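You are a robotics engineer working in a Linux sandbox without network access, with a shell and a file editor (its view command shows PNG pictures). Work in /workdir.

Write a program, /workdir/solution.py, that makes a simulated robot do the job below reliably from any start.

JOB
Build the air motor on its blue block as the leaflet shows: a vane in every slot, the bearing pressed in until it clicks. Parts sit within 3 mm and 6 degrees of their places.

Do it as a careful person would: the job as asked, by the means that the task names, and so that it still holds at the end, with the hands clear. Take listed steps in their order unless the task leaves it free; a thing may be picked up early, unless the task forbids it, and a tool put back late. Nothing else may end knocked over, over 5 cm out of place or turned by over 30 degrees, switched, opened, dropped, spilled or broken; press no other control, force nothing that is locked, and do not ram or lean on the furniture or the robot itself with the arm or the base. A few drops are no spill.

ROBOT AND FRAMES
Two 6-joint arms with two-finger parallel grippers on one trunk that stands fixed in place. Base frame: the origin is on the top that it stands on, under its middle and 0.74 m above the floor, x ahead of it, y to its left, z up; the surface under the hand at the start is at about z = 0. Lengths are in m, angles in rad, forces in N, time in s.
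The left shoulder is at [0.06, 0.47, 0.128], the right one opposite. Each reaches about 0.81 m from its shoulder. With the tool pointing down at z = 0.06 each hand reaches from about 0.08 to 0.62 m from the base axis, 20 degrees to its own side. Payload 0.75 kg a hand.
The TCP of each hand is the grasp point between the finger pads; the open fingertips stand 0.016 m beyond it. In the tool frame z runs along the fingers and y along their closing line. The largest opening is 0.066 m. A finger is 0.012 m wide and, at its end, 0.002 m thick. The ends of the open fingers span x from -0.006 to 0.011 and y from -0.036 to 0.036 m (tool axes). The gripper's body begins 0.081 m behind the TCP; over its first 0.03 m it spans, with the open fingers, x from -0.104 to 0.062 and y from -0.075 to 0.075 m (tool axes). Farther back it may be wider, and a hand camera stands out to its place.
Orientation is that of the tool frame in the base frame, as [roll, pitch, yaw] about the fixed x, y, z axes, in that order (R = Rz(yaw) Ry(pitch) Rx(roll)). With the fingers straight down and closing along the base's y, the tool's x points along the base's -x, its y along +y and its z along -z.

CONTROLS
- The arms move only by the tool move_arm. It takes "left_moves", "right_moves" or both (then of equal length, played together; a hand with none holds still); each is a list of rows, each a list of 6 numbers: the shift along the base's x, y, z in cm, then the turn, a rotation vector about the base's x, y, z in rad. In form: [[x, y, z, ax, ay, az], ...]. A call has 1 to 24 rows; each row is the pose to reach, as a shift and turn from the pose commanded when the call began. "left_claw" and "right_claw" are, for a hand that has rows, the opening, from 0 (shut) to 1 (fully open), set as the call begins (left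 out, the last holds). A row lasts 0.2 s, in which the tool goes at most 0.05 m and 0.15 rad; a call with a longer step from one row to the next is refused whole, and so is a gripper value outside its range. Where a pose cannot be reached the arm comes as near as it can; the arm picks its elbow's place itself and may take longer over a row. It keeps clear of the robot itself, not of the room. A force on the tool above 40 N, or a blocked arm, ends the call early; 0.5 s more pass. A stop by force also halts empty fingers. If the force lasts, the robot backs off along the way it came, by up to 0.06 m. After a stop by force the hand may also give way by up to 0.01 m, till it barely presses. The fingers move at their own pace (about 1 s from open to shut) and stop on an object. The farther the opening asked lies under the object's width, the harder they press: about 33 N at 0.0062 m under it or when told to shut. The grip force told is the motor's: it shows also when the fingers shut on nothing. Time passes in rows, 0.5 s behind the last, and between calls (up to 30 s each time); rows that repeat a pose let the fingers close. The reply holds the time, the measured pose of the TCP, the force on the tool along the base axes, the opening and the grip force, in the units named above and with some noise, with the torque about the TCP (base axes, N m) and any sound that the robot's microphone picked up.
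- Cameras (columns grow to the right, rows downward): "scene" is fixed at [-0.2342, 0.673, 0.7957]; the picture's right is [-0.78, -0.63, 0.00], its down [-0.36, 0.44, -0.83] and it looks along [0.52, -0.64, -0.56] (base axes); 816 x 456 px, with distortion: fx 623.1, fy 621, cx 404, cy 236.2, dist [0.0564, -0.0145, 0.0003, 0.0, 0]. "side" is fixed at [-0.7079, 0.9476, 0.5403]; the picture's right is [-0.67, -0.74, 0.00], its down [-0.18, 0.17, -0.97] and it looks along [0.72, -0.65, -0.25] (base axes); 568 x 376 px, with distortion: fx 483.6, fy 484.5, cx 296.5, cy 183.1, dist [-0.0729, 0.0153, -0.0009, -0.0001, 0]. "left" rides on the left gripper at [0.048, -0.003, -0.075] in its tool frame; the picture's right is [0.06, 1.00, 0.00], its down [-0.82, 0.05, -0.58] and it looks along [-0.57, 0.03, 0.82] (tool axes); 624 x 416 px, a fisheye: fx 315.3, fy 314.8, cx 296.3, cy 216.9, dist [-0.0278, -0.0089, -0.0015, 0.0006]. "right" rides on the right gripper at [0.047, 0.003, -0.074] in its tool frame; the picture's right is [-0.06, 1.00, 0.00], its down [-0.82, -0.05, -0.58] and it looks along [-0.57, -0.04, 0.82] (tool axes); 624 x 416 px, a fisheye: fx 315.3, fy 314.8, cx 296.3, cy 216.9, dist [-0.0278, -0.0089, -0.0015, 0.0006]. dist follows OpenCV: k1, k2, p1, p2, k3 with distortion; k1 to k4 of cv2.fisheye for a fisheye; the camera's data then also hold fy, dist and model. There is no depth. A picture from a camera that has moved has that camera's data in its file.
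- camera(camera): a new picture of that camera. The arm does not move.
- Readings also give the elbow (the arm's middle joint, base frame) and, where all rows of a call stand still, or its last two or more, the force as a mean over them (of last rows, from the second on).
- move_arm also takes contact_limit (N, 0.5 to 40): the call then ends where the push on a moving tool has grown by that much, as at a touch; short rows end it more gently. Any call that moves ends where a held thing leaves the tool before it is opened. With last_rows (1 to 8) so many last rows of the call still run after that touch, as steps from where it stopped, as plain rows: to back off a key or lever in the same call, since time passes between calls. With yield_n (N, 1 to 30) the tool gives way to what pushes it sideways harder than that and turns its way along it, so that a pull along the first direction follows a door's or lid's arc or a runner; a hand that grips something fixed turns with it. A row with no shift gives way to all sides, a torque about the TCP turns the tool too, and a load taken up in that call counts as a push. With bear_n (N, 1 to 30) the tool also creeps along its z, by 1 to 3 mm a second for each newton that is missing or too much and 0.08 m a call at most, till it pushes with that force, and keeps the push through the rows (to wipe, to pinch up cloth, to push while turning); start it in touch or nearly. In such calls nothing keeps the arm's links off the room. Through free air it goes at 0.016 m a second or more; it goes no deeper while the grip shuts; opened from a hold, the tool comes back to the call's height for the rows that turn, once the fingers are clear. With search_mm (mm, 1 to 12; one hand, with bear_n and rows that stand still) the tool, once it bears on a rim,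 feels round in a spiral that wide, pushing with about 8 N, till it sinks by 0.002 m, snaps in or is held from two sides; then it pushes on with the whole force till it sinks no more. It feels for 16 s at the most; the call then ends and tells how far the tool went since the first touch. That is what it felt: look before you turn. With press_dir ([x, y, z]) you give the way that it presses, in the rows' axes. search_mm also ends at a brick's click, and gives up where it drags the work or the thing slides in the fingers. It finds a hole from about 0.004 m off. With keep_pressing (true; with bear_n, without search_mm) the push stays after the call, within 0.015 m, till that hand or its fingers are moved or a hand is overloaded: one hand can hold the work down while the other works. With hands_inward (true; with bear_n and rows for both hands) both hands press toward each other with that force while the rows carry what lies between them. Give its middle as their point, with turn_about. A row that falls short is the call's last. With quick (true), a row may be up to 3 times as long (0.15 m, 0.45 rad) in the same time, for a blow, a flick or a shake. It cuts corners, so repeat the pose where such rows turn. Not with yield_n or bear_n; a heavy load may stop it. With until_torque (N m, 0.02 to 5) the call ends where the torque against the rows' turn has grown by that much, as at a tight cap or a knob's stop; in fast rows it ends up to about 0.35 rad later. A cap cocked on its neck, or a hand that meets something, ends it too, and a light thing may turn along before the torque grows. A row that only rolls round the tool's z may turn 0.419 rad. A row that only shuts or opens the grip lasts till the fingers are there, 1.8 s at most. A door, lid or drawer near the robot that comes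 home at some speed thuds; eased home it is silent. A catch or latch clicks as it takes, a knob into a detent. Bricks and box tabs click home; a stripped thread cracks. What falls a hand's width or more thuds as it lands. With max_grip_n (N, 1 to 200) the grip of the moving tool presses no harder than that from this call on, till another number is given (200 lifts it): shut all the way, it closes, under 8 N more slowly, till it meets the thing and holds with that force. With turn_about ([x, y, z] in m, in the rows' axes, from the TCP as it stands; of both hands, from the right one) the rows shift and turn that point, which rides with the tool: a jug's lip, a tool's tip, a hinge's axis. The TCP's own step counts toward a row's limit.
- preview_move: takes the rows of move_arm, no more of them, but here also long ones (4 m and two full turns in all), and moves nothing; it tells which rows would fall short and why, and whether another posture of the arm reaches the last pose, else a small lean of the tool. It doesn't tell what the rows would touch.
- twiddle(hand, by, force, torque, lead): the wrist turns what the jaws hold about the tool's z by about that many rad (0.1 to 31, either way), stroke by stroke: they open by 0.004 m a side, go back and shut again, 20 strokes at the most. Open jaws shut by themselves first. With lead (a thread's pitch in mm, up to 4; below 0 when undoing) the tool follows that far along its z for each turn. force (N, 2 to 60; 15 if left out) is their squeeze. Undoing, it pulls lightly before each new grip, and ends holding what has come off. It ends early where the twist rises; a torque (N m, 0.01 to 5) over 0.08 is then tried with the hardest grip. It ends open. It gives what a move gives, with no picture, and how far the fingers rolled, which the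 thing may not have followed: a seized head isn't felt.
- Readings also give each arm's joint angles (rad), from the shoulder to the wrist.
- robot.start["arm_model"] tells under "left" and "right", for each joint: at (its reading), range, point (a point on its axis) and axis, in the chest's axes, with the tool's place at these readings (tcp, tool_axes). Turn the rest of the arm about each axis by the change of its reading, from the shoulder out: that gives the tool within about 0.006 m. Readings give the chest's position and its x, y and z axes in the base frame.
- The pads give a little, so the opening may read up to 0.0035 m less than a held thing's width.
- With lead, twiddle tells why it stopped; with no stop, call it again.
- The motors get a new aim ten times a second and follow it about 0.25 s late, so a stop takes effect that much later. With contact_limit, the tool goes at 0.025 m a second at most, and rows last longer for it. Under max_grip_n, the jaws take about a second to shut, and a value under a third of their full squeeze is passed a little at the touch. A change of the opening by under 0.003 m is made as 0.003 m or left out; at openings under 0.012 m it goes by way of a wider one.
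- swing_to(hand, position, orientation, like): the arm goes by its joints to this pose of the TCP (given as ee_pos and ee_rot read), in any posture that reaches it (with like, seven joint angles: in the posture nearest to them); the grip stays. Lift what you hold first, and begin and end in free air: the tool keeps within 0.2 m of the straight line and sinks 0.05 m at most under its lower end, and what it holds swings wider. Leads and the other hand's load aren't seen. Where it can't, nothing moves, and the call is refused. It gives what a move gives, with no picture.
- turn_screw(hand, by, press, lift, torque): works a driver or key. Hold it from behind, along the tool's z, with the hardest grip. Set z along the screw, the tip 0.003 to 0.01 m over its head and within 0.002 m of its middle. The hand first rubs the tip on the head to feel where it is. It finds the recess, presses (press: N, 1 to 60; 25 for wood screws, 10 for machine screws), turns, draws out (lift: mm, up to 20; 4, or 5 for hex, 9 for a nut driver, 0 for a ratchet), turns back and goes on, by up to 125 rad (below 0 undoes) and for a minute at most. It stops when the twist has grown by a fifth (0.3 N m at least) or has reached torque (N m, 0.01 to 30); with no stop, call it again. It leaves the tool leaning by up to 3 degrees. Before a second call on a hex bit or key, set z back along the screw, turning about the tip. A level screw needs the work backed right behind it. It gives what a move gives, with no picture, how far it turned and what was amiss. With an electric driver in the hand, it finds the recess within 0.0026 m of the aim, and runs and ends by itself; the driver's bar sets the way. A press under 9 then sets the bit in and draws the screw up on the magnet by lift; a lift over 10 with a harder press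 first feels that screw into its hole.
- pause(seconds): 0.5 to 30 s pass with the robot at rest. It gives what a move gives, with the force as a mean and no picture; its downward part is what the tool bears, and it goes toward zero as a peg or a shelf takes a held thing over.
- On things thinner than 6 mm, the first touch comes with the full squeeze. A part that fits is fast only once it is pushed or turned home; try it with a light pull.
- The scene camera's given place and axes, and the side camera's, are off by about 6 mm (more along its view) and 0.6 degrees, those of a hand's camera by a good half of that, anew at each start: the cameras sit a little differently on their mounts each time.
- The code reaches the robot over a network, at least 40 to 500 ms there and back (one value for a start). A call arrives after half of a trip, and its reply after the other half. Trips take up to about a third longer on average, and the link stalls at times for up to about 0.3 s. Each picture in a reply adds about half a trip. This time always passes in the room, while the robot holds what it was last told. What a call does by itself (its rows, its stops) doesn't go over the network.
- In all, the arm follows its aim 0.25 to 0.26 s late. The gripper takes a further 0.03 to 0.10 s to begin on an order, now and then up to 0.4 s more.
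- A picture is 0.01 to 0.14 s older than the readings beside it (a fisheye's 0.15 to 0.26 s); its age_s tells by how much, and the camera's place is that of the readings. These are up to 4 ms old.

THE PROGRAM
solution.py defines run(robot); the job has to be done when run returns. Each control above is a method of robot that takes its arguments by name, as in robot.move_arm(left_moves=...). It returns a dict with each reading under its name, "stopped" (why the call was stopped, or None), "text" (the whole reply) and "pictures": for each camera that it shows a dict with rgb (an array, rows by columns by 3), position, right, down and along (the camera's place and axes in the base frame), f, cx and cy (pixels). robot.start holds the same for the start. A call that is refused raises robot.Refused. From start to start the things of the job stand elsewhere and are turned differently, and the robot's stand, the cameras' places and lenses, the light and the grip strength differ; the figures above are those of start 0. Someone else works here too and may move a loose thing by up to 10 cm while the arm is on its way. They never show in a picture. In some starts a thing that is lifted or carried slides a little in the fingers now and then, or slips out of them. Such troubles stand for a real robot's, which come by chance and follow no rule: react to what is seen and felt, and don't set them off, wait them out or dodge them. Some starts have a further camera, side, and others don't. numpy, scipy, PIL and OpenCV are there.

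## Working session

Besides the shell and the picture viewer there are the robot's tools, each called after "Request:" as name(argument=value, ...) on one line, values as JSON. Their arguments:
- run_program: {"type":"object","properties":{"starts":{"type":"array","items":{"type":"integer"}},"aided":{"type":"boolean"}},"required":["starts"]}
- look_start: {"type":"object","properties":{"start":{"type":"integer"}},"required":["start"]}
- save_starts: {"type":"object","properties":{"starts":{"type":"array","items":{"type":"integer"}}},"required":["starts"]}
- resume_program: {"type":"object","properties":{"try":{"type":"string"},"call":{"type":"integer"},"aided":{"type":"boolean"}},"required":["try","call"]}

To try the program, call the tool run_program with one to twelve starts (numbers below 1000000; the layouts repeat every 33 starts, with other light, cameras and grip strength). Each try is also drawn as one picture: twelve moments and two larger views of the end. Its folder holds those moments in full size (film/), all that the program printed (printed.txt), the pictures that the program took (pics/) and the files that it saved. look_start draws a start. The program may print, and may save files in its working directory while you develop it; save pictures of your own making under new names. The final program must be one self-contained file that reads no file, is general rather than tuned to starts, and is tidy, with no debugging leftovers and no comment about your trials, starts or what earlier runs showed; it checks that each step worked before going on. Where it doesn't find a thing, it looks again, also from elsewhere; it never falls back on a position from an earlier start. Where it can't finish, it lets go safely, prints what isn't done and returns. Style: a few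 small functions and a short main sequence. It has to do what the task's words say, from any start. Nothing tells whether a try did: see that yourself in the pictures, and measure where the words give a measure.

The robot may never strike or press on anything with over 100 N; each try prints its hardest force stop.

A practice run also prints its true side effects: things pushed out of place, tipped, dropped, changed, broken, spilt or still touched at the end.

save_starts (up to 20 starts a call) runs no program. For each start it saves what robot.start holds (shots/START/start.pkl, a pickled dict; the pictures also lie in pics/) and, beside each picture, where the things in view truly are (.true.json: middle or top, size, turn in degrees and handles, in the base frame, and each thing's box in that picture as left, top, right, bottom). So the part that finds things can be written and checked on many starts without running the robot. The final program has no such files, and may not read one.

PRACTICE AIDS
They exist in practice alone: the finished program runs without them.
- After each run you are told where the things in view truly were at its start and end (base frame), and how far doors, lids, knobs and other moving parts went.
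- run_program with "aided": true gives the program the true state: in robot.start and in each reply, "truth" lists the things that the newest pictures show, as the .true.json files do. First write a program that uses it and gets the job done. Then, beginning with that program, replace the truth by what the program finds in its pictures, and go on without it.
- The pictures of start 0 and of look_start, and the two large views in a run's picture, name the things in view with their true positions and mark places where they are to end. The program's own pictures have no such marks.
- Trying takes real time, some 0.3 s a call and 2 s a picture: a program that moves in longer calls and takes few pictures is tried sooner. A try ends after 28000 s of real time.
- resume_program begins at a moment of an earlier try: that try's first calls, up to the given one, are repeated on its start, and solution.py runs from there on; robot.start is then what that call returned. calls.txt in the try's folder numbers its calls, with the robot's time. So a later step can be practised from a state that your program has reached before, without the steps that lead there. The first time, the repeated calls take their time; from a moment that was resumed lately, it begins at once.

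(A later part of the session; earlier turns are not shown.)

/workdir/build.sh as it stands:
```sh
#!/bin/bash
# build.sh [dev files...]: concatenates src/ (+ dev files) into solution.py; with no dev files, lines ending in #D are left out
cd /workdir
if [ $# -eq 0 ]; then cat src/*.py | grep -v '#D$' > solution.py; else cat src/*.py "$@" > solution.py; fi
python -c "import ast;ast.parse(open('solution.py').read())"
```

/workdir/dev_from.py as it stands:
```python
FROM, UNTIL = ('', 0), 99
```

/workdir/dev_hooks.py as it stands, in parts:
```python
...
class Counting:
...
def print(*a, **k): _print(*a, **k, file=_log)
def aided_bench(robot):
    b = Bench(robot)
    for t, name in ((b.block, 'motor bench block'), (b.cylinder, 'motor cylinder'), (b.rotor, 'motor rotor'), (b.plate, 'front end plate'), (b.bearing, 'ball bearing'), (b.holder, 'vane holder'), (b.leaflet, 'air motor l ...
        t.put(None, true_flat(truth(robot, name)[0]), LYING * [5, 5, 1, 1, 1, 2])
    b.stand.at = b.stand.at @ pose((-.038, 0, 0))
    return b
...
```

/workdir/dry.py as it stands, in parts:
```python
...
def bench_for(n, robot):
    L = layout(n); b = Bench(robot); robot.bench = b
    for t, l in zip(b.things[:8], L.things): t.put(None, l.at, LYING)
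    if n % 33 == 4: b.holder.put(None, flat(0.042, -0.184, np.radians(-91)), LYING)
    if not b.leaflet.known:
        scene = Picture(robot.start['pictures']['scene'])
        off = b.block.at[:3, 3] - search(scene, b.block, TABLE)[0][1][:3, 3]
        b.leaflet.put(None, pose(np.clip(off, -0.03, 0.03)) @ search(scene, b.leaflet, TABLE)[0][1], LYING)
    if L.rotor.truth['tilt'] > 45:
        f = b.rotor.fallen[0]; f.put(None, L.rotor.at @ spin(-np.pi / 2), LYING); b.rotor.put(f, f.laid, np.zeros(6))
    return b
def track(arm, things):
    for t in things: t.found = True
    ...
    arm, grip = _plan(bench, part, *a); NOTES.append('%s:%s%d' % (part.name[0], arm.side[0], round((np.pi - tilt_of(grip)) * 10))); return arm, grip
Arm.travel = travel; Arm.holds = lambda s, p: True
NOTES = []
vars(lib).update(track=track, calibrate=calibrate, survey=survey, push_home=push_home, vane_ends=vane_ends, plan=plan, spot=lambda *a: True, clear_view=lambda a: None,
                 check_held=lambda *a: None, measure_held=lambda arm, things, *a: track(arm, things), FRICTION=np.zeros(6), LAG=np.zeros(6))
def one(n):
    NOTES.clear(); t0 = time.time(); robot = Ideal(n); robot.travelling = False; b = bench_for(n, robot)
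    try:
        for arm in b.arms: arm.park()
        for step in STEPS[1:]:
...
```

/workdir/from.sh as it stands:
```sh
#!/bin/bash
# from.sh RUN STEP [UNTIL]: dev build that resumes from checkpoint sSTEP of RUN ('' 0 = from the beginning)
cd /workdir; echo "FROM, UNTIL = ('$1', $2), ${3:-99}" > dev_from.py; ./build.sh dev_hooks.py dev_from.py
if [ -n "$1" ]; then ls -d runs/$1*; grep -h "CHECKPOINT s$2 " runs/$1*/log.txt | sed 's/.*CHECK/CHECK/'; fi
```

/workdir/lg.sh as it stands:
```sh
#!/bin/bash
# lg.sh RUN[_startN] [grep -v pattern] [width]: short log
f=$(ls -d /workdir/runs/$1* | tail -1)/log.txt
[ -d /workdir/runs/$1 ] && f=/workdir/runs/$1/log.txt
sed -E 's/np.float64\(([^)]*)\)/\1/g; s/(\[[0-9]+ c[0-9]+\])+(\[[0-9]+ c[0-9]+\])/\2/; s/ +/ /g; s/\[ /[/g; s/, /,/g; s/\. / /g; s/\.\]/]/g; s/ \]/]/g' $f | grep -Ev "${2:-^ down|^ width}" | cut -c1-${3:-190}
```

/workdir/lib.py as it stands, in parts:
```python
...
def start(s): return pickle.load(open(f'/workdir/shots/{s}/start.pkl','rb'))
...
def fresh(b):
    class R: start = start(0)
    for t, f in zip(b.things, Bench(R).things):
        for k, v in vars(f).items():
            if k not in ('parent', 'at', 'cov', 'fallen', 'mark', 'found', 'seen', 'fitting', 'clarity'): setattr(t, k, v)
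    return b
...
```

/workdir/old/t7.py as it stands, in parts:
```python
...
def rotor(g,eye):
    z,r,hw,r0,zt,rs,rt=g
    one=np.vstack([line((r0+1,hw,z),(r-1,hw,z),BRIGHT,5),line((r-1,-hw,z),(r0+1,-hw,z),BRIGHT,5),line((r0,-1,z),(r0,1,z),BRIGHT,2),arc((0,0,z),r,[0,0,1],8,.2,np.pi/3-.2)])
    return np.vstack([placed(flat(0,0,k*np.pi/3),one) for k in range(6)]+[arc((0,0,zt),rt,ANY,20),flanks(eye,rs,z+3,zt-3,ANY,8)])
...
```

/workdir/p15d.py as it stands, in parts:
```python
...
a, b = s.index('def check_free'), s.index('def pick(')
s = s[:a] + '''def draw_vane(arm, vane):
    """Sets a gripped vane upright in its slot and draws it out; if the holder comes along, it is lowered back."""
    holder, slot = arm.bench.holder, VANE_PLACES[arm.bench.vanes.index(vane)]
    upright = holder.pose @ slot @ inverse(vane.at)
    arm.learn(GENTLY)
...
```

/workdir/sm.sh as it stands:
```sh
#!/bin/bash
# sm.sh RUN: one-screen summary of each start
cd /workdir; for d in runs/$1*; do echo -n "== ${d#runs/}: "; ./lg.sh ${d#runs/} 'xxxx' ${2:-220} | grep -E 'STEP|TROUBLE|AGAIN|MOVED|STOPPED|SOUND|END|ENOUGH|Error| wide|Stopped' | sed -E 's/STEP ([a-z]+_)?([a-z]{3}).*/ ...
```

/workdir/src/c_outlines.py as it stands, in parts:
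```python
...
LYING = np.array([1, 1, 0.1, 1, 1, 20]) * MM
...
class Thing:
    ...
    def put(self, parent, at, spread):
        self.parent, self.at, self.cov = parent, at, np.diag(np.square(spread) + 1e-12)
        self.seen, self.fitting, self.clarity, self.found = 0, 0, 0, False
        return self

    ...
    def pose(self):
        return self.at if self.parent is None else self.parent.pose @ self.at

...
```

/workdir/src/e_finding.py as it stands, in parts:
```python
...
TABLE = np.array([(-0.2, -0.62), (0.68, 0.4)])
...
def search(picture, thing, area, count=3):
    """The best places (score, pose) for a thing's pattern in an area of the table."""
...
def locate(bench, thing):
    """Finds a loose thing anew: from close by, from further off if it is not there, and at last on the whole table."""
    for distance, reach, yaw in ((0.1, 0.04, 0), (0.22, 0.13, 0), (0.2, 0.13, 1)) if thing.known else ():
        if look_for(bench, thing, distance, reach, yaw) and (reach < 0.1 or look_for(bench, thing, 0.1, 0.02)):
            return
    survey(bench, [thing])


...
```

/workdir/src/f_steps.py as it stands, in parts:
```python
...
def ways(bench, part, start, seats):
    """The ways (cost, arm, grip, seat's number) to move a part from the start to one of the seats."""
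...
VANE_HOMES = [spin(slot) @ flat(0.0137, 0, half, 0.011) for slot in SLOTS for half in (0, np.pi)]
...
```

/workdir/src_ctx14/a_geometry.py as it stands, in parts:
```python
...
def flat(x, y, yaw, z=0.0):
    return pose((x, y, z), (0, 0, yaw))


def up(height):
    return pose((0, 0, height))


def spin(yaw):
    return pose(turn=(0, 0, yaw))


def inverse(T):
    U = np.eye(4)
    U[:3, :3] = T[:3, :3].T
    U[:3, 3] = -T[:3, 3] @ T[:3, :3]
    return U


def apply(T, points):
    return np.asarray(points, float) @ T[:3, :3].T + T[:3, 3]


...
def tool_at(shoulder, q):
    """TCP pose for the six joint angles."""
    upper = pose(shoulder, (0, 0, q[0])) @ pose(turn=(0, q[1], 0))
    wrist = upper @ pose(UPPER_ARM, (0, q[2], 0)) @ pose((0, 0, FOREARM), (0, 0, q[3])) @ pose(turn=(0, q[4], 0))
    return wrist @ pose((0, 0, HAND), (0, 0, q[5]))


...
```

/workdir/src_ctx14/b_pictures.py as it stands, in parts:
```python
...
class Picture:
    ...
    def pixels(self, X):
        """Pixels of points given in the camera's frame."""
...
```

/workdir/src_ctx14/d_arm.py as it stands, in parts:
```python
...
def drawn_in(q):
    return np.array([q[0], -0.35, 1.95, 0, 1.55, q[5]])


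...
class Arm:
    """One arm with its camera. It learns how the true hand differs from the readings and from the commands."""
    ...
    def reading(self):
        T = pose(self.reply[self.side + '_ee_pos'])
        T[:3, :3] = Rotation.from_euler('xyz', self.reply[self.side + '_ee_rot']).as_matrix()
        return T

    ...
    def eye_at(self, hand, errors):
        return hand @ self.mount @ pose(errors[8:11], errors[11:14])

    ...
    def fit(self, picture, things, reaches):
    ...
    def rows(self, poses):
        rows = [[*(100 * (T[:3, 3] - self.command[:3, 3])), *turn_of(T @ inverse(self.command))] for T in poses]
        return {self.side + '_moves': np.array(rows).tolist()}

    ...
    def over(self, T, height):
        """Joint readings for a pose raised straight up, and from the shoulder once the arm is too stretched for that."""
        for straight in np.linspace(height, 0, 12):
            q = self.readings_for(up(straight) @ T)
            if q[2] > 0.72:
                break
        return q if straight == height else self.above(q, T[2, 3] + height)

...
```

```bash
cd /workdir && python - <<'EOF'
s=open('dry.py').read()
s=s.replace("""        off = b.block.at[:3, 3] - search(scene, b.block, TABLE)[0][1][:3, 3]
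        b.leaflet.put(None, pose(np.clip(off, -0.03, 0.03)) @ search(scene, b.leaflet, TABLE)[0][1], LYING)
""","""        b.leaflet.put(None, max(map(partial(search_leaflet, scene), b.leaflet.turns), key=first)[1], LYING)
""")
s=s.replace("measure_held=lambda arm, things, *a: track(arm, things)","measure_held=lambda arm, things, *a, **k: track(arm, things), find_leaflet=lambda b: None, find_slots=lambda a: None")
s=s.replace("Arm.travel = travel;","def fit(s, p, things, r):\n    for t in things: t.seen = t.fitting = 99\nArm.picture = lambda s: None; Arm.fit = fit; Arm.travel = travel;")
s=s.replace("spot=lambda *a: True","spot=spot_").replace("NOTES = []\n","""NOTES = []
def spot_(arm, thing, reach):
    if thing is arm.bench.holder and not any(n.startswith('H[') for n in NOTES):
        p = Picture(arm.robot.start['pictures'][arm.side]); uv = p.pixels(apply(inverse(arm.eye_at(arm.pose, arm.errors)) @ thing.pose, [(.112, 0, .018), (-.112, 0, .018)]))
        NOTES.append('H' + str(uv.astype(int).ravel()))
    return True
""")
open('dry.py','w').write(s)
EOF
OMP_NUM_THREADS=1 timeout 570 python dry.py 1 16 14 2 4 25 3 7 2>&1 | tail -12 | cut -c1-260
```

```text
1 rows 3013 cpu 47 pole 13 set_cylinder/r/z11 part 7 set_vane/r/z16 | p:l2 c:r0 p:l0 r:l8 r:l2 H[130 124 464 106] v:r2 v:r2 v:r2 v:r2 v:r2 v:r2 f:r1 b:r2 r:l0
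16 rows 3559 cpu 51 pole 15 set_plate/r/z1 part 8 set_vane/r/z16 | p:l2 c:l3 p:l0 r:l2 H[131 124 464 106] v:r5 v:r5 r:l0 v:r5 r:l0 v:r5 r:l0 v:r5 r:l0 v:r5 f:r2 f:l0 b:l2 r:l0
14 rows 3064 cpu 46 part 8 set_vane/r/z16 | p:r5 c:r2 p:r0 r:l5 H[132 124 464 106] v:r2 v:r2 v:r2 v:r2 v:r3 r:r0 v:r1 v:r2 f:r0 b:r0 r:r0
2 rows 2955 cpu 43 part 7 set_vane/r/z16 | p:r8 c:l0 c:r2 p:r1 r:r2 H[132 124 464 106] v:r2 v:r2 v:r2 v:r2 v:r2 v:r2 f:r1 b:r5 r:r0
4 rows 3237 cpu 55 leaf 11 set_bearing/r/z1 pole 14 set_plate/r/z13 part 8 set_vane/r/z16 | p:l6 c:l0 c:r0 p:r0 r:r3 H[464 106 132 125] v:r2 v:r2 v:r2 v:r2 v:r2 v:r5 f:r3 f:r1 b:r2 r:r0
25 rows 3138 cpu 49 part 6 set_vane/r/z16 | p:l2 c:r3 p:r3 r:l2 H[132 125 465 107] v:r3 v:r3 v:r3 v:r3 v:r2 v:r2 f:r1 f:r3 b:r3 r:l2
3 rows 2781 cpu 48 part 7 set_vane/r/z16 | p:l2 c:l2 p:l2 r:l2 H[132 125 465 107] v:r2 v:r2 v:r2 v:r2 v:r2 v:r2 f:r0 b:r2 r:l2
7 rows 3008 cpu 47 part 8 set_vane/r/z16 | p:r8 c:r1 p:r0 r:r0 H[132 125 465 106] v:r2 v:r2 v:r2 v:r2 v:r3 r:r0 v:r1 v:r2 f:r0 b:r0 r:r0
```

```bash
cd /workdir && ./build.sh && awk 'length>125' solution.py; python -m pyflakes solution.py 2>/dev/null | head; ./from.sh '' 0
```

```text
(no output)
```

Request:
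run_program(starts=[199,200,47,49,58,211,212,213,214,215,216,217], aided=true)

```text
start 199: the program ran to its end; ended at 1245 s after 675 calls; force stops 0; side effects: none; picture: runs/072_start199/film.png
truly, at the start (base frame, m): motor bench block middle [0.155, 0.015, 0.017], turned -52.0 degrees; motor cylinder middle [0.305, -0.106, 0.023], turned -164.0 degrees; dowel pin middle [0.285, 0.052, 0.039], turned -96.0 degrees; motor rotor middle [0.203, 0.165, 0.02], turned -98.0 degrees; rotor vane middle [0.313, -0.281, 0.028], turned -11.0 degrees; rotor vane middle [0.306, -0.317, 0.028], turned -11.0 degrees; rotor vane middle [0.299, -0.352, 0.028], turned -11.0 degrees; rotor vane middle [0.293, -0.387, 0.028], turned -11.0 degrees; rotor vane middle [0.286, -0.423, 0.028], turned -11.0 degrees; rotor vane middle [0.28, -0.458, 0.028], turned -11.0 degrees; front end plate middle [0.4, -0.215, 0.006], turned -116.0 degrees; ball bearing middle [0.167, -0.269, 0.004], turned 124.0 degrees; vane holder middle [0.296, -0.37, 0.009], turned -101.0 degrees; fuse stand middle [0.275, 0.79, 0.007], turned 0.0 degrees
truly, at the end (base frame, m): motor bench block middle [0.155, 0.015, 0.017], turned -52.0 degrees; motor cylinder middle [0.155, 0.015, 0.053], turned -51.0 degrees; dowel pin middle [0.174, 0.03, 0.048], turned -174.0 degrees; motor rotor middle [0.155, 0.015, 0.061], turned -51.0 degrees; rotor vane middle [0.16, 0.029, 0.052], turned 71.0 degrees; rotor vane middle [0.146, 0.026, 0.052], turned -51.0 degrees; rotor vane middle [0.169, 0.017, 0.052], turned -171.0 degrees; rotor vane middle [0.139, 0.012, 0.052], turned 9.0 degrees; rotor vane middle [0.165, 0.003, 0.052], turned 129.0 degrees; rotor vane middle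 [0.149, 0.001, 0.052], turned 69.0 degrees; front end plate middle [0.154, 0.014, 0.081], turned -51.0 degrees; ball bearing middle [0.154, 0.014, 0.085], turned 164.0 degrees; vane holder middle [0.296, -0.372, 0.009], turned -100.0 degrees; fuse stand middle [0.275, 0.79, 0.007], turned 0.0 degrees

start 200: the program ran to its end; ended at 1312 s after 746 calls; force stops 0; side effects: none; picture: runs/072_start200/film.png
truly, at the start (base frame, m): motor bench block middle [0.391, -0.175, 0.017], turned -9.0 degrees; motor cylinder middle [0.167, 0.115, 0.023], turned -35.0 degrees; dowel pin middle [0.294, 0.171, 0.039], turned -76.0 degrees; motor rotor middle [0.203, 0.005, 0.042], turned -158.0 degrees; rotor vane middle [0.196, -0.077, 0.028], turned 21.0 degrees; rotor vane middle [0.209, -0.111, 0.028], turned 21.0 degrees; rotor vane middle [0.221, -0.144, 0.028], turned 21.0 degrees; rotor vane middle [0.234, -0.178, 0.028], turned 21.0 degrees; rotor vane middle [0.247, -0.211, 0.028], turned 21.0 degrees; rotor vane middle [0.26, -0.245, 0.028], turned 21.0 degrees; front end plate middle [0.329, -0.348, 0.006], turned 44.0 degrees; ball bearing middle [0.393, 0.038, 0.004], turned -54.0 degrees; vane holder middle [0.228, -0.161, 0.009], turned -69.0 degrees; rotor holder middle [0.285, 0.208, 0.01], turned -76.0 degrees; air motor leaflet middle [0.577, -0.027, 0.133], turned -89.0 degrees
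truly, at the end (base frame, m): motor bench block middle [0.391, -0.175, 0.017], turned -9.0 degrees; motor cylinder middle [0.391, -0.175, 0.053], turned -9.0 degrees; dowel pin middle [0.395, -0.15, 0.049], turned 179.0 degrees; motor rotor middle [0.391, -0.175, 0.061], turned 175.0 degrees; rotor vane middle [0.38, -0.19, 0.052], turned 53.0 degrees; rotor vane middle [0.377, -0.174, 0.052], turned -6.0 degrees; rotor vane middle [0.397, -0.188, 0.052], turned 115.0 degrees; rotor vane middle [0.384, -0.161, 0.052], turned -66.0 degrees; rotor vane middle [0.407, -0.177, 0.052], turned 175.0 degrees; rotor vane middle [0.399, -0.164, 0.052], turned 55.0 degrees; front end plate middle [0.391, -0.175, 0.081], turned -10.0 degrees; ball bearing middle [0.391, -0.175, 0.085], turned -61.0 degrees

start 47: the program ran to its end; ended at 737 s after 512 calls; force stops 0; side effects: none; picture: runs/072_start47/film.png
truly, at the start (base frame, m): motor bench block middle [0.208, -0.092, 0.017], turned -172.0 degrees; motor cylinder middle [0.176, 0.033, 0.023], turned 77.0 degrees; dowel pin middle [0.304, 0.103, 0.039], turned -85.0 degrees; motor rotor middle [0.392, 0.083, 0.042], turned -136.0 degrees; rotor vane middle [0.182, -0.2, 0.028], turned -5.0 degrees; rotor vane middle [0.179, -0.236, 0.028], turned -5.0 degrees; rotor vane middle [0.176, -0.272, 0.028], turned -5.0 degrees; rotor vane middle [0.174, -0.308, 0.028], turned -5.0 degrees; rotor vane middle [0.171, -0.344, 0.028], turned -5.0 degrees; rotor vane middle [0.168, -0.379, 0.028], turned -5.0 degrees; front end plate middle [0.327, -0.25, 0.006], turned -93.0 degrees; ball bearing middle [0.254, -0.254, 0.004], turned 147.0 degrees; vane holder middle [0.175, -0.29, 0.009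], turned -95.0 degrees; air motor leaflet middle [0.546, -0.114, 0.133], turned -93.0 degrees; rotor holder middle [0.3, 0.14, 0.01], turned -85.0 degrees; fuse stand middle [0.225, 0.79, 0.007], turned 0.0 degrees
truly, at the end (base frame, m): motor bench block middle [0.208, -0.092, 0.017], turned -172.0 degrees; motor cylinder middle [0.208, -0.093, 0.053], turned -172.0 degrees; dowel pin middle [0.211, -0.117, 0.048], turned -51.0 degrees; motor rotor middle [0.208, -0.092, 0.061], turned -172.0 degrees; rotor vane middle [0.213, -0.192, 0.028], turned -5.0 degrees; rotor vane middle [0.209, -0.227, 0.028], turned -5.0 degrees; rotor vane middle [0.206, -0.263, 0.028], turned -5.0 degrees; rotor vane middle [0.204, -0.299, 0.028], turned -5.0 degrees; rotor vane middle [0.201, -0.335, 0.028], turned -5.0 degrees; rotor vane middle [0.198, -0.37, 0.028], turned -5.0 degrees; front end plate middle [0.327, -0.25, 0.006], turned -93.0 degrees; ball bearing middle [0.254, -0.254, 0.004], turned 147.0 degrees; vane holder middle [0.205, -0.281, 0.009], turned -95.0 degrees

start 49: the program ran to its end; ended at 1582 s after 821 calls; force stops 1, the hardest at 40 N; side effects: none; picture: runs/072_start49/film.png
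truly, at the start (base frame, m): motor bench block middle [0.247, 0.091, 0.017], turned -88.0 degrees; motor cylinder middle [0.448, 0.089, 0.023], turned -174.0 degrees; dowel pin middle [0.276, 0.226, 0.039], turned -77.0 degrees; motor rotor middle [0.364, 0.058, 0.042], turned -120.0 degrees; rotor vane middle [0.091, -0.107, 0.028], turned 27.0 degrees; rotor vane middle [0.107, -0.139, 0.028], turned 27.0 degrees; rotor vane middle [0.124, -0.171, 0.028], turned 27.0 degrees; rotor vane middle [0.14, -0.203, 0.028], turned 27.0 degrees; rotor vane middle [0.157, -0.235, 0.028], turned 27.0 degrees; rotor vane middle [0.173, -0.266, 0.028], turned 27.0 degrees; front end plate middle [0.297, -0.117, 0.006], turned 157.0 degrees; ball bearing middle [0.128, -0.036, 0.004], turned 1.0 degrees; rotor holder middle [0.267, 0.263, 0.01], turned -77.0 degrees; air motor leaflet middle [0.619, -0.047, 0.133], turned -88.0 degrees; vane holder middle [0.132, -0.187, 0.009], turned -63.0 degrees
truly, at the end (base frame, m): motor bench block middle [0.247, 0.091, 0.017], turned -88.0 degrees; motor cylinder middle [0.247, 0.09, 0.053], turned -87.0 degrees; dowel pin middle [0.271, 0.092, 0.048], turned -179.0 degrees; motor rotor middle [0.247, 0.091, 0.061], turned 33.0 degrees; rotor vane middle [0.259, 0.099, 0.052], turned -146.0 degrees; rotor vane middle [0.261, 0.084, 0.052], turned 154.0 degrees; rotor vane middle [0.246, 0.107, 0.052], turned -84.0 degrees; rotor vane middle [0.233, 0.098, 0.052], turned -26.0 degrees; rotor vane middle [0.233, 0.082, 0.052], turned 34.0 degrees; rotor vane middle [0.247, 0.076, 0.052], turned 93.0 degrees; front end plate middle [0.247, 0.091, 0.081], turned -89.0 degrees; ball bearing middle [0.247, 0.091, 0.085], turned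 0.0 degrees; rotor holder middle [0.267, 0.263, 0.01], turned -77.0 degrees

start 58: the program ran to its end; ended at 1529 s after 649 calls; force stops 0; side effects: none; picture: runs/072_start58/film.png
truly, at the start (base frame, m): motor bench block middle [0.293, 0.02, 0.017], turned -144.0 degrees; motor cylinder middle [0.287, -0.219, 0.023], turned -133.0 degrees; dowel pin middle [0.279, 0.205, 0.039], turned -85.0 degrees; motor rotor middle [0.142, 0.16, 0.042], turned -133.0 degrees; rotor vane middle [0.082, -0.125, 0.028], turned 19.0 degrees; rotor vane middle [0.094, -0.159, 0.028], turned 19.0 degrees; rotor vane middle [0.105, -0.194, 0.028], turned 19.0 degrees; rotor vane middle [0.117, -0.228, 0.028], turned 19.0 degrees; rotor vane middle [0.129, -0.262, 0.028], turned 19.0 degrees; rotor vane middle [0.14, -0.296, 0.028], turned 19.0 degrees; front end plate middle [0.194, -0.421, 0.006], turned -159.0 degrees; ball bearing middle [0.36, -0.407, 0.004], turned -137.0 degrees; air motor leaflet middle [0.544, -0.032, 0.133], turned -93.0 degrees; rotor holder middle [0.276, 0.243, 0.01], turned -85.0 degrees; vane holder middle [0.111, -0.211, 0.009], turned -71.0 degrees
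truly, at the end (base frame, m): motor bench block middle [0.293, 0.02, 0.017], turned -144.0 degrees; motor cylinder middle [0.294, 0.019, 0.053], turned -144.0 degrees; dowel pin middle [0.308, -0.001, 0.048], turned -144.0 degrees; motor rotor middle [0.293, 0.019, 0.061], turned -144.0 degrees; rotor vane middle [0.28, 0.01, 0.052], turned 37.0 degrees; rotor vane middle [0.295, 0.005, 0.052], turned 95.0 degrees; front end plate middle [0.293, 0.019, 0.081], turned -142.0 degrees; ball bearing middle [0.293, 0.019, 0.085], turned -36.0 degrees; fuse stand middle [0.225, 0.84, 0.007], turned 0.0 degrees; rotor holder middle [0.276, 0.243, 0.01], turned -85.0 degrees

start 211: the program ran to its end; ended at 1075 s after 588 calls; force stops 0; side effects: none; picture: runs/072_start211/film.png
truly, at the start (base frame, m): motor bench block middle [0.378, -0.084, 0.017], turned 3.0 degrees; motor cylinder middle [0.258, -0.146, 0.023], turned -32.0 degrees; dowel pin middle [0.396, 0.044, 0.039], turned -102.0 degrees; motor rotor middle [0.175, -0.257, 0.042], turned 66.0 degrees; rotor vane middle [0.373, -0.209, 0.028], turned -3.0 degrees; rotor vane middle [0.371, -0.245, 0.028], turned -3.0 degrees; rotor vane middle [0.369, -0.281, 0.028], turned -3.0 degrees; rotor vane middle [0.367, -0.317, 0.028], turned -3.0 degrees; rotor vane middle [0.365, -0.353, 0.028], turned -3.0 degrees; rotor vane middle [0.364, -0.389, 0.028], turned -3.0 degrees; front end plate middle [0.282, -0.465, 0.006], turned 66.0 degrees; ball bearing middle [0.306, -0.22, 0.004], turned 175.0 degrees; fuse stand middle [0.275, 0.69, 0.007], turned 0.0 degrees; vane holder middle [0.368, -0.299, 0.009], turned -93.0 degrees; air motor leaflet middle [0.581, -0.277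, 0.133], turned -96.0 degrees; rotor holder middle [0.404, 0.081, 0.01], turned -102.0 degrees
truly, at the end (base frame, m): motor bench block middle [0.378, -0.084, 0.017], turned 3.0 degrees; motor cylinder middle [0.377, -0.084, 0.053], turned 3.0 degrees; dowel pin middle [0.377, -0.059, 0.048], turned -122.0 degrees; motor rotor middle [0.378, -0.084, 0.061], turned 64.0 degrees; rotor vane middle [0.391, -0.083, 0.052], turned 3.0 degrees; rotor vane middle [0.384, -0.07, 0.052], turned 62.0 degrees; rotor vane middle [0.369, -0.071, 0.052], turned -56.0 degrees; rotor vane middle [0.385, -0.095, 0.052], turned 124.0 degrees; rotor vane middle [0.363, -0.085, 0.052], turned 4.0 degrees; rotor vane middle [0.371, -0.098, 0.052], turned 63.0 degrees; front end plate middle [0.378, -0.083, 0.081], turned 3.0 degrees; ball bearing middle [0.378, -0.083, 0.085], turned -124.0 degrees; fuse stand middle [0.275, 0.69, 0.007], turned 0.0 degrees; vane holder middle [0.369, -0.302, 0.009], turned -92.0 degrees

start 212: the program ran to its end; ended at 856 s after 577 calls; force stops 0; side effects: none; picture: runs/072_start212/film.png
truly, at the start (base frame, m): motor bench block middle [0.208, -0.092, 0.017], turned -172.0 degrees; motor cylinder middle [0.176, 0.033, 0.023], turned 77.0 degrees; dowel pin middle [0.304, 0.103, 0.039], turned -85.0 degrees; motor rotor middle [0.392, 0.083, 0.042], turned -136.0 degrees; rotor vane middle [0.182, -0.2, 0.028], turned -5.0 degrees; rotor vane middle [0.179, -0.236, 0.028], turned -5.0 degrees; rotor vane middle [0.176, -0.272, 0.028], turned -5.0 degrees; rotor vane middle [0.174, -0.308, 0.028], turned -5.0 degrees; rotor vane middle [0.171, -0.344, 0.028], turned -5.0 degrees; rotor vane middle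 [0.168, -0.379, 0.028], turned -5.0 degrees; front end plate middle [0.327, -0.25, 0.006], turned -93.0 degrees; ball bearing middle [0.254, -0.254, 0.004], turned 147.0 degrees; vane holder middle [0.175, -0.29, 0.009], turned -95.0 degrees; air motor leaflet middle [0.546, -0.114, 0.133], turned -93.0 degrees; rotor holder middle [0.3, 0.14, 0.01], turned -85.0 degrees; fuse stand middle [0.225, 0.79, 0.007], turned 0.0 degrees
truly, at the end (base frame, m): motor bench block middle [0.208, -0.092, 0.017], turned -172.0 degrees; motor cylinder middle [0.208, -0.093, 0.053], turned -173.0 degrees; dowel pin middle [0.211, -0.117, 0.048], turned -52.0 degrees; motor rotor middle [0.207, -0.092, 0.061], turned -171.0 degrees; rotor vane middle [0.21, -0.184, 0.028], turned -4.0 degrees; rotor vane middle [0.207, -0.22, 0.028], turned -4.0 degrees; rotor vane middle [0.204, -0.256, 0.028], turned -4.0 degrees; rotor vane middle [0.202, -0.292, 0.028], turned -4.0 degrees; rotor vane middle [0.199, -0.328, 0.028], turned -4.0 degrees; rotor vane middle [0.196, -0.364, 0.028], turned -4.0 degrees; front end plate middle [0.327, -0.25, 0.006], turned -93.0 degrees; ball bearing middle [0.254, -0.254, 0.004], turned 147.0 degrees; fuse stand middle [0.225, 0.79, 0.007], turned 0.0 degrees; vane holder middle [0.203, -0.274, 0.009], turned -94.0 degrees

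start 213: the program ran to its end; ended at 1485 s after 705 calls; force stops 0; side effects: none; picture: runs/072_start213/film.png
truly, at the start (base frame, m): motor bench block middle [0.416, 0.014, 0.017], turned 150.0 degrees; motor cylinder middle [0.117, 0.295, 0.023], turned -78.0 degrees; dowel pin middle [0.301, 0.183, 0.039], turned -82.0 degrees; motor rotor middle [0.238, -0.041, 0.042], turned 60.0 degrees; rotor vane middle [0.265, -0.179, 0.028], turned -4.0 degrees; rotor vane middle [0.263, -0.215, 0.028], turned -4.0 degrees; rotor vane middle [0.261, -0.251, 0.028], turned -4.0 degrees; rotor vane middle [0.258, -0.287, 0.028], turned -4.0 degrees; rotor vane middle [0.256, -0.323, 0.028], turned -4.0 degrees; rotor vane middle [0.254, -0.359, 0.028], turned -4.0 degrees; front end plate middle [0.104, -0.166, 0.006], turned 52.0 degrees; ball bearing middle [0.365, -0.201, 0.004], turned -34.0 degrees; rotor holder middle [0.296, 0.22, 0.01], turned -82.0 degrees; vane holder middle [0.259, -0.269, 0.009], turned -94.0 degrees; air motor leaflet middle [0.614, -0.03, 0.133], turned -90.0 degrees
truly, at the end (base frame, m): motor bench block middle [0.416, 0.013, 0.017], turned 150.0 degrees; motor cylinder middle [0.417, 0.013, 0.053], turned 149.0 degrees; dowel pin middle [0.404, -0.008, 0.048], turned 2.0 degrees; motor rotor middle [0.417, 0.013, 0.061], turned -148.0 degrees; rotor vane middle [0.417, -0.001, 0.052], turned 92.0 degrees; rotor vane middle [0.404, 0.005, 0.052], turned 34.0 degrees; rotor vane middle [0.403, 0.021, 0.052], turned -26.0 degrees; rotor vane middle [0.416, 0.03, 0.052], turned -85.0 degrees; rotor vane middle [0.432, 0.023, 0.052], turned -144.0 degrees; rotor vane middle [0.432, 0.005, 0.052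], turned 155.0 degrees; front end plate middle [0.416, 0.013, 0.081], turned 151.0 degrees; ball bearing middle [0.416, 0.013, 0.085], turned -64.0 degrees; fuse stand middle [0.275, 0.84, 0.007], turned 0.0 degrees; vane holder middle [0.264, -0.263, 0.009], turned -93.0 degrees

start 214: the program ran to its end; ended at 1553 s after 795 calls; force stops 0; side effects: none; picture: runs/072_start214/film.png
truly, at the start (base frame, m): motor bench block middle [0.247, 0.091, 0.017], turned -88.0 degrees; motor cylinder middle [0.448, 0.089, 0.023], turned -174.0 degrees; dowel pin middle [0.276, 0.226, 0.039], turned -77.0 degrees; motor rotor middle [0.364, 0.057, 0.042], turned -120.0 degrees; rotor vane middle [0.091, -0.107, 0.028], turned 27.0 degrees; rotor vane middle [0.107, -0.139, 0.028], turned 27.0 degrees; rotor vane middle [0.124, -0.171, 0.028], turned 27.0 degrees; rotor vane middle [0.14, -0.203, 0.028], turned 27.0 degrees; rotor vane middle [0.157, -0.235, 0.028], turned 27.0 degrees; rotor vane middle [0.173, -0.267, 0.028], turned 27.0 degrees; front end plate middle [0.297, -0.117, 0.006], turned 157.0 degrees; ball bearing middle [0.128, -0.036, 0.004], turned 1.0 degrees; rotor holder middle [0.267, 0.263, 0.01], turned -77.0 degrees; vane holder middle [0.132, -0.187, 0.009], turned -63.0 degrees; air motor leaflet middle [0.619, -0.047, 0.133], turned -88.0 degrees
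truly, at the end (base frame, m): motor bench block middle [0.247, 0.091, 0.017], turned -88.0 degrees; motor cylinder middle [0.247, 0.09, 0.053], turned -87.0 degrees; motor rotor middle [0.247, 0.091, 0.061], turned 34.0 degrees; rotor vane middle [0.261, 0.084, 0.052], turned 157.0 degrees; rotor vane middle [0.234, 0.082, 0.052], turned 37.0 degrees; front end plate middle [0.247, 0.091, 0.081], turned -89.0 degrees; ball bearing middle [0.247, 0.091, 0.085], turned 38.0 degrees; rotor holder middle [0.267, 0.262, 0.01], turned -77.0 degrees

start 215: the program ran to its end; ended at 1267 s after 655 calls; force stops 0; side effects: none; picture: runs/072_start215/film.png
truly, at the start (base frame, m): motor bench block middle [0.259, 0.039, 0.017], turned -132.0 degrees; motor cylinder middle [0.282, -0.153, 0.023], turned -108.0 degrees; dowel pin middle [0.213, 0.218, 0.039], turned -120.0 degrees; motor rotor middle [0.076, 0.096, 0.042], turned 122.0 degrees; rotor vane middle [0.191, -0.11, 0.028], turned -10.0 degrees; rotor vane middle [0.184, -0.146, 0.028], turned -10.0 degrees; rotor vane middle [0.178, -0.181, 0.028], turned -10.0 degrees; rotor vane middle [0.172, -0.217, 0.028], turned -10.0 degrees; rotor vane middle [0.166, -0.252, 0.028], turned -10.0 degrees; rotor vane middle [0.16, -0.288, 0.028], turned -10.0 degrees; front end plate middle [0.107, 0.008, 0.006], turned 133.0 degrees; ball bearing middle [0.207, -0.352, 0.004], turned -14.0 degrees; air motor leaflet middle [0.463, -0.086, 0.133], turned -89.0 degrees; vane holder middle [0.175, -0.199, 0.009], turned -100.0 degrees; rotor holder middle [0.232, 0.251, 0.01], turned -120.0 degrees
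truly, at the end (base frame, m): motor bench block middle [0.259, 0.039, 0.017], turned -132.0 degrees; motor cylinder middle [0.259, 0.039, 0.053], turned -131.0 degrees; dowel pin middle [0.277, 0.023, 0.049], turned 172.0 degrees; motor rotor middle [0.259, 0.039, 0.061], turned 170.0 degrees; rotor vane middle [0.272, 0.036, 0.052], turned -10.0 degrees; rotor vane middle [0.269, 0.051, 0.052], turned 50.0 degrees; rotor vane middle [0.24, 0.042, 0.052], turned -8.0 degrees; rotor vane middle [0.263, 0.025, 0.052], turned 110.0 degrees; rotor vane middle [0.249, 0.027, 0.052], turned 49.0 degrees; rotor vane middle [0.253, 0.055, 0.052], turned 110.0 degrees; front end plate middle [0.259, 0.038, 0.081], turned -130.0 degrees; ball bearing middle [0.259, 0.038, 0.085], turned -116.0 degrees; rotor holder middle [0.231, 0.25, 0.01], turned -120.0 degrees

start 216: the program ran to its end; ended at 1197 s after 616 calls; force stops 0; side effects: none; picture: runs/072_start216/film.png
truly, at the start (base frame, m): motor bench block middle [0.313, -0.059, 0.017], turned -8.0 degrees; motor cylinder middle [0.172, 0.171, 0.023], turned -113.0 degrees; dowel pin middle [0.396, 0.166, 0.039], turned -53.0 degrees; motor rotor middle [0.211, 0.049, 0.042], turned 12.0 degrees; rotor vane middle [0.266, -0.254, 0.028], turned 5.0 degrees; rotor vane middle [0.269, -0.29, 0.028], turned 5.0 degrees; rotor vane middle [0.273, -0.326, 0.028], turned 5.0 degrees; rotor vane middle [0.276, -0.362, 0.028], turned 5.0 degrees; rotor vane middle [0.279, -0.398, 0.028], turned 5.0 degrees; rotor vane middle [0.282, -0.434, 0.028], turned 5.0 degrees; front end plate middle [0.367, -0.252, 0.006], turned 36.0 degrees; ball bearing middle [0.108, -0.151, 0.004], turned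 115.0 degrees; vane holder middle [0.274, -0.344, 0.009], turned -85.0 degrees; rotor holder middle [0.373, 0.196, 0.01], turned -53.0 degrees; fuse stand middle [0.275, 0.79, 0.007], turned 0.0 degrees
truly, at the end (base frame, m): motor bench block middle [0.313, -0.059, 0.017], turned -8.0 degrees; motor cylinder middle [0.312, -0.059, 0.053], turned -8.0 degrees; dowel pin middle [0.316, -0.034, 0.048], turned -97.0 degrees; motor rotor middle [0.313, -0.059, 0.061], turned -8.0 degrees; rotor vane middle [0.303, -0.071, 0.052], turned 52.0 degrees; rotor vane middle [0.318, -0.072, 0.052], turned 113.0 degrees; rotor vane middle [0.299, -0.057, 0.052], turned -8.0 degrees; rotor vane middle [0.327, -0.061, 0.052], turned 172.0 degrees; rotor vane middle [0.307, -0.046, 0.052], turned -67.0 degrees; rotor vane middle [0.321, -0.048, 0.052], turned 52.0 degrees; front end plate middle [0.313, -0.058, 0.081], turned -8.0 degrees; ball bearing middle [0.313, -0.058, 0.085], turned 76.0 degrees; vane holder middle [0.276, -0.348, 0.009], turned -85.0 degrees; fuse stand middle [0.275, 0.79, 0.007], turned 0.0 degrees

start 217: the program ran to its end; ended at 1404 s after 737 calls; force stops 0; side effects: none; picture: runs/072_start217/film.png
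truly, at the start (base frame, m): motor bench block middle [0.42, 0.122, 0.017], turned -180.0 degrees; motor cylinder middle [0.327, -0.195, 0.023], turned -167.0 degrees; dowel pin middle [0.152, 0.224, 0.039], turned -93.0 degrees; motor rotor middle [0.281, 0.13, 0.042], turned 101.0 degrees; rotor vane middle [0.132, -0.044, 0.028], turned 24.0 degrees; rotor vane middle [0.146, -0.077, 0.028], turned 24.0 degrees; rotor vane middle [0.161, -0.11, 0.028], turned 24.0 degrees; rotor vane middle [0.175, -0.142, 0.028], turned 24.0 degrees; rotor vane middle [0.19, -0.175, 0.028], turned 24.0 degrees; rotor vane middle [0.204, -0.208, 0.028], turned 24.0 degrees; front end plate middle [0.128, 0.062, 0.006], turned -95.0 degrees; ball bearing middle [0.46, -0.265, 0.004], turned -54.0 degrees; vane holder middle [0.168, -0.126, 0.009], turned -66.0 degrees; rotor holder middle [0.154, 0.262, 0.01], turned -93.0 degrees; air motor leaflet middle [0.599, 0.006, 0.133], turned -90.0 degrees
truly, at the end (base frame, m): motor bench block middle [0.42, 0.122, 0.017], turned -180.0 degrees; motor cylinder middle [0.419, 0.121, 0.053], turned -179.0 degrees; dowel pin middle [0.42, 0.097, 0.048], turned 31.0 degrees; motor rotor middle [0.42, 0.121, 0.061], turned -58.0 degrees; rotor vane middle [0.428, 0.109, 0.052], turned -55.0 degrees; rotor vane middle [0.436, 0.122, 0.052], turned 4.0 degrees; rotor vane middle [0.427, 0.136, 0.052], turned -116.0 degrees; rotor vane middle [0.411, 0.136, 0.052], turned -55.0 degrees; rotor vane middle [0.405, 0.121, 0.052], turned 4.0 degrees; rotor vane middle [0.413, 0.108, 0.052], turned 62.0 degrees; front end plate middle [0.42, 0.121, 0.081], turned -179.0 degrees; ball bearing middle [0.42, 0.121, 0.085], turned 58.0 degrees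; rotor holder middle [0.155, 0.26, 0.01], turned -93.0 degrees
```

```bash
cd /workdir; ./sm.sh 072 200 | sed -E 's/ \[cyl.*//' | cut -c1-520; for r in 47 212 49; do ls runs/072_start$r/pics | wc -l; done
```

```text
== 072_start199: ove;bea;par;pin;[47 c123] AGAIN;[52 c130] AGAIN;cyl;pin;rot;rot;van;van;van;van;[180 c434] AGAIN;van;van;van;pla; AGAIN; AGAIN; AGAIN;bea;bea;snap;END 675 1888
== 072_start200: ove;bea;par;pin;w;[47 c118] AGAIN;cyl; AGAIN;pin;rot;rot;van;van;[188 c429] AGAIN;van;van;van;van;van;pla;[275 c629] AGAIN; AGAIN; AGAIN;bea;w;bea;snap;END 746 2066
== 072_start211: ove;bea;par;pin;cyl;pin;rot;rot;van;van;van;van;van;van;[193 c462] AGAIN;van;pla;bea;bea;snap;END 588 1627
== 072_start212: ove;bea;par;pin;w;cyl;w;pin;rot; AGAIN; AGAIN; AGAIN;w; AGAIN;rot;van;MOVED vane holder [0.176,-0.29,0.009] -95.0 -> [0.203,-0.274,0.01] -94.0 0;!vane is out of reach;!vane is out of reach;!vane is out of reach;!vane is out of reach;Stopped;END 577 1139
== 072_start213: ove;bea;par;pin;cyl;pin;w;rot;w; AGAIN;[120 c279] AGAIN;rot;van;w;van;van;w;van;van;w;van;van;pla;w;bea;bea;snap;END 705 2178
== 072_start214: ove;bea;par;pin;[45 c113] AGAIN;cyl;[82 c199] AGAIN;pin;rot;rot;van;[151 c347] AGAIN;[156 c356] AGAIN;van;[175 c399] AGAIN;[180 c408] AGAIN;van;van;van;van;van;pla;bea;bea;snap;END 795 2384
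== 072_start215: ove;bea;par;pin;cyl;w;pin;rot; AGAIN;rot;van;van;van;van;van;van;van;pla;w;bea;bea;snap;END 655 1888
== 072_start216: ove;bea;par;pin;cyl;pin;w;rot;w;w; AGAIN;rot;van;van;van;van;van;[196 c463] AGAIN;van;van;pla;bea;bea;snap;END 616 1798
== 072_start217: ove;bea;par;pin;cyl;pin;rot;rot;van;van;van;van;van;van;van;pla;bea;MOVED ball bearing [0.12,0.051,0.004] 28.0 -> [0.196,0.044,0.004] 29.0 0;w;!bearing cannot be seen;bea;snap;END 737 2043
== 072_start47: ove;bea;par;pin;w;cyl;w;pin;rot;w; AGAIN;rot;van;MOVED vane holder [0.175,-0.29,0.009] -95.0 -> [0.205,-0.281,0.011] -95.0 0;!vane is out of reach;!vane is out of reach;!vane is out of reach;!vane is out of reach;Stopped;END 512 963
== 072_start49: ove;bea;par;pin;cyl; AGAIN;pin;STOPPED;rot; AGAIN;rot;van;van;van;van;van;[240 c579] AGAIN;[245 c588] AGAIN;van;[271 c655] AGAIN;van;pla;bea;bea;snap;END 821 2488
== 072_start58: ove;bea;par;pin;cyl;pin;rot;rot;van;[127 c303] AGAIN;van;van;van;van;van;van;pla;bea;bea;snap;END 649 2185
268
324
636
```

```bash
cd /workdir && ./lg.sh 072_start212 'xxxx' 200 | awk '/STEP set_vane/,0' | cut -c1-170 | head -30;  ./lg.sh 072_start47 'xxxx' 200 | awk '/STEP set_vane/,0' | cut -c1-170 | grep -E 'slot|plan|TROU|MOVED' | head
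```

```text
STEP set_vane
 slot costs [inf 3.39 inf inf inf 3.51 inf 3.04 inf 2.95 inf 3.06] [0,1,2,3,4,5,6,7,8,9,10,11]
 guesses vane holder [0.6,0.87,0.87,0.57,0.57,0.6,0.6,0.87]
[154 c352] spot vane holder True 130 117 [0.07 -0.02] true-off [1 -0] 180
plan vane holder right 1.29 lean 0.15 [1.06 -0.1 2.46 -0.07 0.93 -0.33] [1 -0.03 2.37 -0.08 0.94 -0.39]
[155 c379] settle vane holder [-2.3 1.2 10.2 14.5 1.3] [(94,78)]
[156 c381] settle vane holder [-1 1.3 -0.7 8.4 3.6] [(92,84)]
[157 c383] settle vane holder [0.6 -0.2 -0 2.6 -4.6] [(92,84)]
[158 c386] round [0.13 -0.73 -0.42 4.52 -4.17] [(91,82)]
 width 0.0457 33.2
MOVED vane holder [0.176,-0.29,0.009] -95.0 -> [0.203,-0.274,0.01] -94.0 0
 guesses vane holder [0.6,0.96]
[159 c394] spot vane holder True 130 129 [2.36 1.3] true-off [1 0] 179
TROUBLE set_vane the vane is out of reach
 truth [('block',[208,-92,17],0),('cylinder',[208,-93,53],0),('pin',[211,-117,48],1),('rotor',[207,-92,61],0),('vane',[210,-184,28],0),('vane',[207,-220,28],0),('vane',[2
 slot costs [3.9 2.64 3.8 inf 3.93 2.68 4.22 2.37 inf 2.26 4.17 2.34] [0,1,2,3,4,5,6,7,8,9,10,11]
 guesses vane holder [0.6,0.94]
[160 c440] spot vane holder True 130 126 [-0.17 -0.13] true-off [1 -0] 179
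TROUBLE set_vane the vane is out of reach
 truth [('block',[208,-92,17],0),('cylinder',[208,-93,53],0),('pin',[211,-117,48],1),('rotor',[207,-92,61],0),('vane',[210,-184,28],0),('vane',[207,-220,28],0),('vane',[2
 slot costs [3.91 2.64 3.81 inf 3.93 2.68 4.23 2.38 inf 2.26 4.17 2.34] [0,1,2,3,4,5,6,7,8,9,10,11]
 guesses vane holder [0.6,0.92]
[161 c486] spot vane holder True 130 123 [0.67 0.17] true-off [2 0] 179
TROUBLE set_vane the vane is out of reach
 truth [('block',[208,-92,17],0),('cylinder',[208,-93,53],0),('pin',[211,-117,48],1),('rotor',[207,-92,61],0),('vane',[210,-184,28],0),('vane',[207,-220,28],0),('vane',[2
 slot costs [3.9 2.64 3.8 inf 3.92 2.68 4.22 2.37 inf 2.25 4.16 2.34] [0,1,2,3,4,5,6,7,8,9,10,11]
 guesses vane holder [0.6,0.92]
[162 c532] spot vane holder True 130 123 [-0.37 -0.33] true-off [1 -0] 179
TROUBLE set_vane the vane is out of reach
 truth [('block',[208,-92,17],0),('cylinder',[208,-93,53],0),('pin',[211,-117,48],1),('rotor',[207,-92,61],0),('vane',[210,-184,28],0),('vane',[207,-220,28],0),('vane',[2
 slot costs [inf 3.39 inf inf inf 3.51 inf 3.04 inf 2.95 inf 3.06] [0,1,2,3,4,5,6,7,8,9,10,11]
plan vane holder right 1.28 lean 0.15 [1.06 -0.1 2.46 -0.07 0.93 -0.33] [0.98 -0.04 2.38 -0.08 0.94 -0.4]
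MOVED vane holder [0.175,-0.29,0.009] -95.0 -> [0.205,-0.281,0.011] -95.0 0
TROUBLE set_vane the vane is out of reach
 slot costs [3.99 2.67 3.86 inf 3.93 2.7 4.22 2.4 inf 2.28 4.25 2.38] [0,1,2,3,4,5,6,7,8,9,10,11]
TROUBLE set_vane the vane is out of reach
 slot costs [4 2.67 3.86 inf 3.93 2.7 4.22 2.4 inf 2.29 4.26 2.38] [0,1,2,3,4,5,6,7,8,9,10,11]
TROUBLE set_vane the vane is out of reach
 slot costs [4.02 2.68 3.88 inf 3.95 2.72 4.24 2.41 inf 2.3 4.27 2.39] [0,1,2,3,4,5,6,7,8,9,10,11]
TROUBLE set_vane the vane is out of reach
```

```bash
cd /workdir && cat > dev_prev3.py <<'EOF'
def set_vane_probe(bench):
    locate(bench, bench.holder)
    vane = bench.vanes[0]; arm = bench.arms[0]
    print('aim', arm.aim, 'joints', arm.joints, 'cmd', arm.command[:3, 3], arm.reading[:3, 3])
    seats = [up(0.029) @ bench.rotor.pose @ home for home in VANE_HOMES]
    pm = arm.robot.preview_move
    for v in bench.vanes[:3]:
      for cost, a, grip, _ in sorted(ways(bench, v, v.pose, seats), key=first)[:2]:
        T = v.pose @ grip; self = a
        inward = (self.shoulder - T[:3, 3]) * [1, 1, 0]
        down = [self.over(pose(0.03 * inward) @ T, height) for height in (0.1, -0.003)]
        way = [*np.linspace(drawn_in(self.aim), drawn_in(down[0]), 6), *np.linspace(drawn_in(down[0]), down[0], 4), down[1]]
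        print(cost, np.linalg.norm(inward), down[1], pm(**self.rows([tool_at(self.shoulder, q) for q in way]))['text'])
    raise RuntimeError
STEPS = (*STEPS[:8], set_vane_probe)
EOF
echo "FROM, UNTIL = ('072_start212', 8), 99" > dev_from.py; ./build.sh dev_hooks.py dev_from.py dev_prev3.py; grep -h "CHECKPOINT s8 " runs/072_start212/log.txt | sed 's/.*CHECK/CHECK/'; sed -n '349,360p' runs/072_start212/calls.txt; grep -E '^\(35[01],' runs/072_start212/moves.txt
```

```text
CHECKPOINT s8 call 350
349 714.1 s camera
350 714.8 s camera
351 720.8 s move_arm
352 721.1 s camera
353 722.2 s preview_move
354 722.4 s preview_move
355 722.7 s preview_move
356 723.0 s preview_move
357 723.3 s preview_move
358 723.5 s preview_move
359 723.8 s preview_move
360 724.1 s preview_move
(351, 'right', 23, 720.8, [1.009, -0.438, 0.0, 2.316, -0.005, 1.276, 1.14], [0.1, -0.3, 5.2], [-0.35, 0.12, 0.03], False)
```

```bash
cd /workdir && cat >> dev_prev3.py <<'EOF'
def run(robot):
    robot = Counting(robot); b = aided_bench(robot)
    b.holder.at = b.holder.at @ spin(np.pi); b.rotor.put(b.block, flat(0, 0, 0, .0203), LYING); b.cylinder.put(b.block, up(.031), LYING)
    try: set_vane_probe(b)
    except RuntimeError: pass
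EOF
./build.sh dev_hooks.py dev_from.py dev_prev3.py
```

```text
(no output)
```

Request:
run_program(starts=[212], aided=true)

```text
start 212: the program ran to its end; ended at 10 s after 9 calls; force stops 0; side effects: none; picture: runs/073_start212/film.png
truly, at the start (base frame, m): motor bench block middle [0.208, -0.092, 0.017], turned -172.0 degrees; motor cylinder middle [0.176, 0.033, 0.023], turned 77.0 degrees; dowel pin middle [0.304, 0.103, 0.039], turned -85.0 degrees; motor rotor middle [0.392, 0.083, 0.042], turned -136.0 degrees; rotor vane middle [0.182, -0.2, 0.028], turned -5.0 degrees; rotor vane middle [0.179, -0.236, 0.028], turned -5.0 degrees; rotor vane middle [0.176, -0.272, 0.028], turned -5.0 degrees; rotor vane middle [0.174, -0.308, 0.028], turned -5.0 degrees; rotor vane middle [0.171, -0.344, 0.028], turned -5.0 degrees; rotor vane middle [0.168, -0.379, 0.028], turned -5.0 degrees; front end plate middle [0.327, -0.25, 0.006], turned -93.0 degrees; ball bearing middle [0.254, -0.254, 0.004], turned 147.0 degrees; vane holder middle [0.175, -0.29, 0.009], turned -95.0 degrees; air motor leaflet middle [0.546, -0.114, 0.133], turned -93.0 degrees; rotor holder middle [0.3, 0.14, 0.01], turned -85.0 degrees; fuse stand middle [0.225, 0.79, 0.007], turned 0.0 degrees
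truly, at the end (base frame, m): motor bench block middle [0.208, -0.092, 0.017], turned -172.0 degrees; motor cylinder middle [0.176, 0.033, 0.023], turned 77.0 degrees; dowel pin middle [0.304, 0.103, 0.039], turned -85.0 degrees; motor rotor middle [0.392, 0.083, 0.042], turned -136.0 degrees; rotor vane middle [0.182, -0.2, 0.028], turned -5.0 degrees; rotor vane middle [0.179, -0.236, 0.028], turned -5.0 degrees; rotor vane middle [0.176, -0.272, 0.028], turned -5.0 degrees; rotor vane middle [0.174, -0.308, 0.028], turned -5.0 degrees; rotor vane middle [0.171, -0.344, 0.028], turned -5.0 degrees; rotor vane middle [0.168, -0.379, 0.028], turned -5.0 degrees; front end plate middle [0.327, -0.25, 0.006], turned -93.0 degrees; ball bearing middle [0.254, -0.254, 0.004], turned 147.0 degrees; vane holder middle [0.175, -0.29, 0.009], turned -95.0 degrees; fuse stand middle [0.225, 0.79, 0.007], turned 0.0 degrees; air motor leaflet middle [0.546, -0.114, 0.133], turned -93.0 degrees
```

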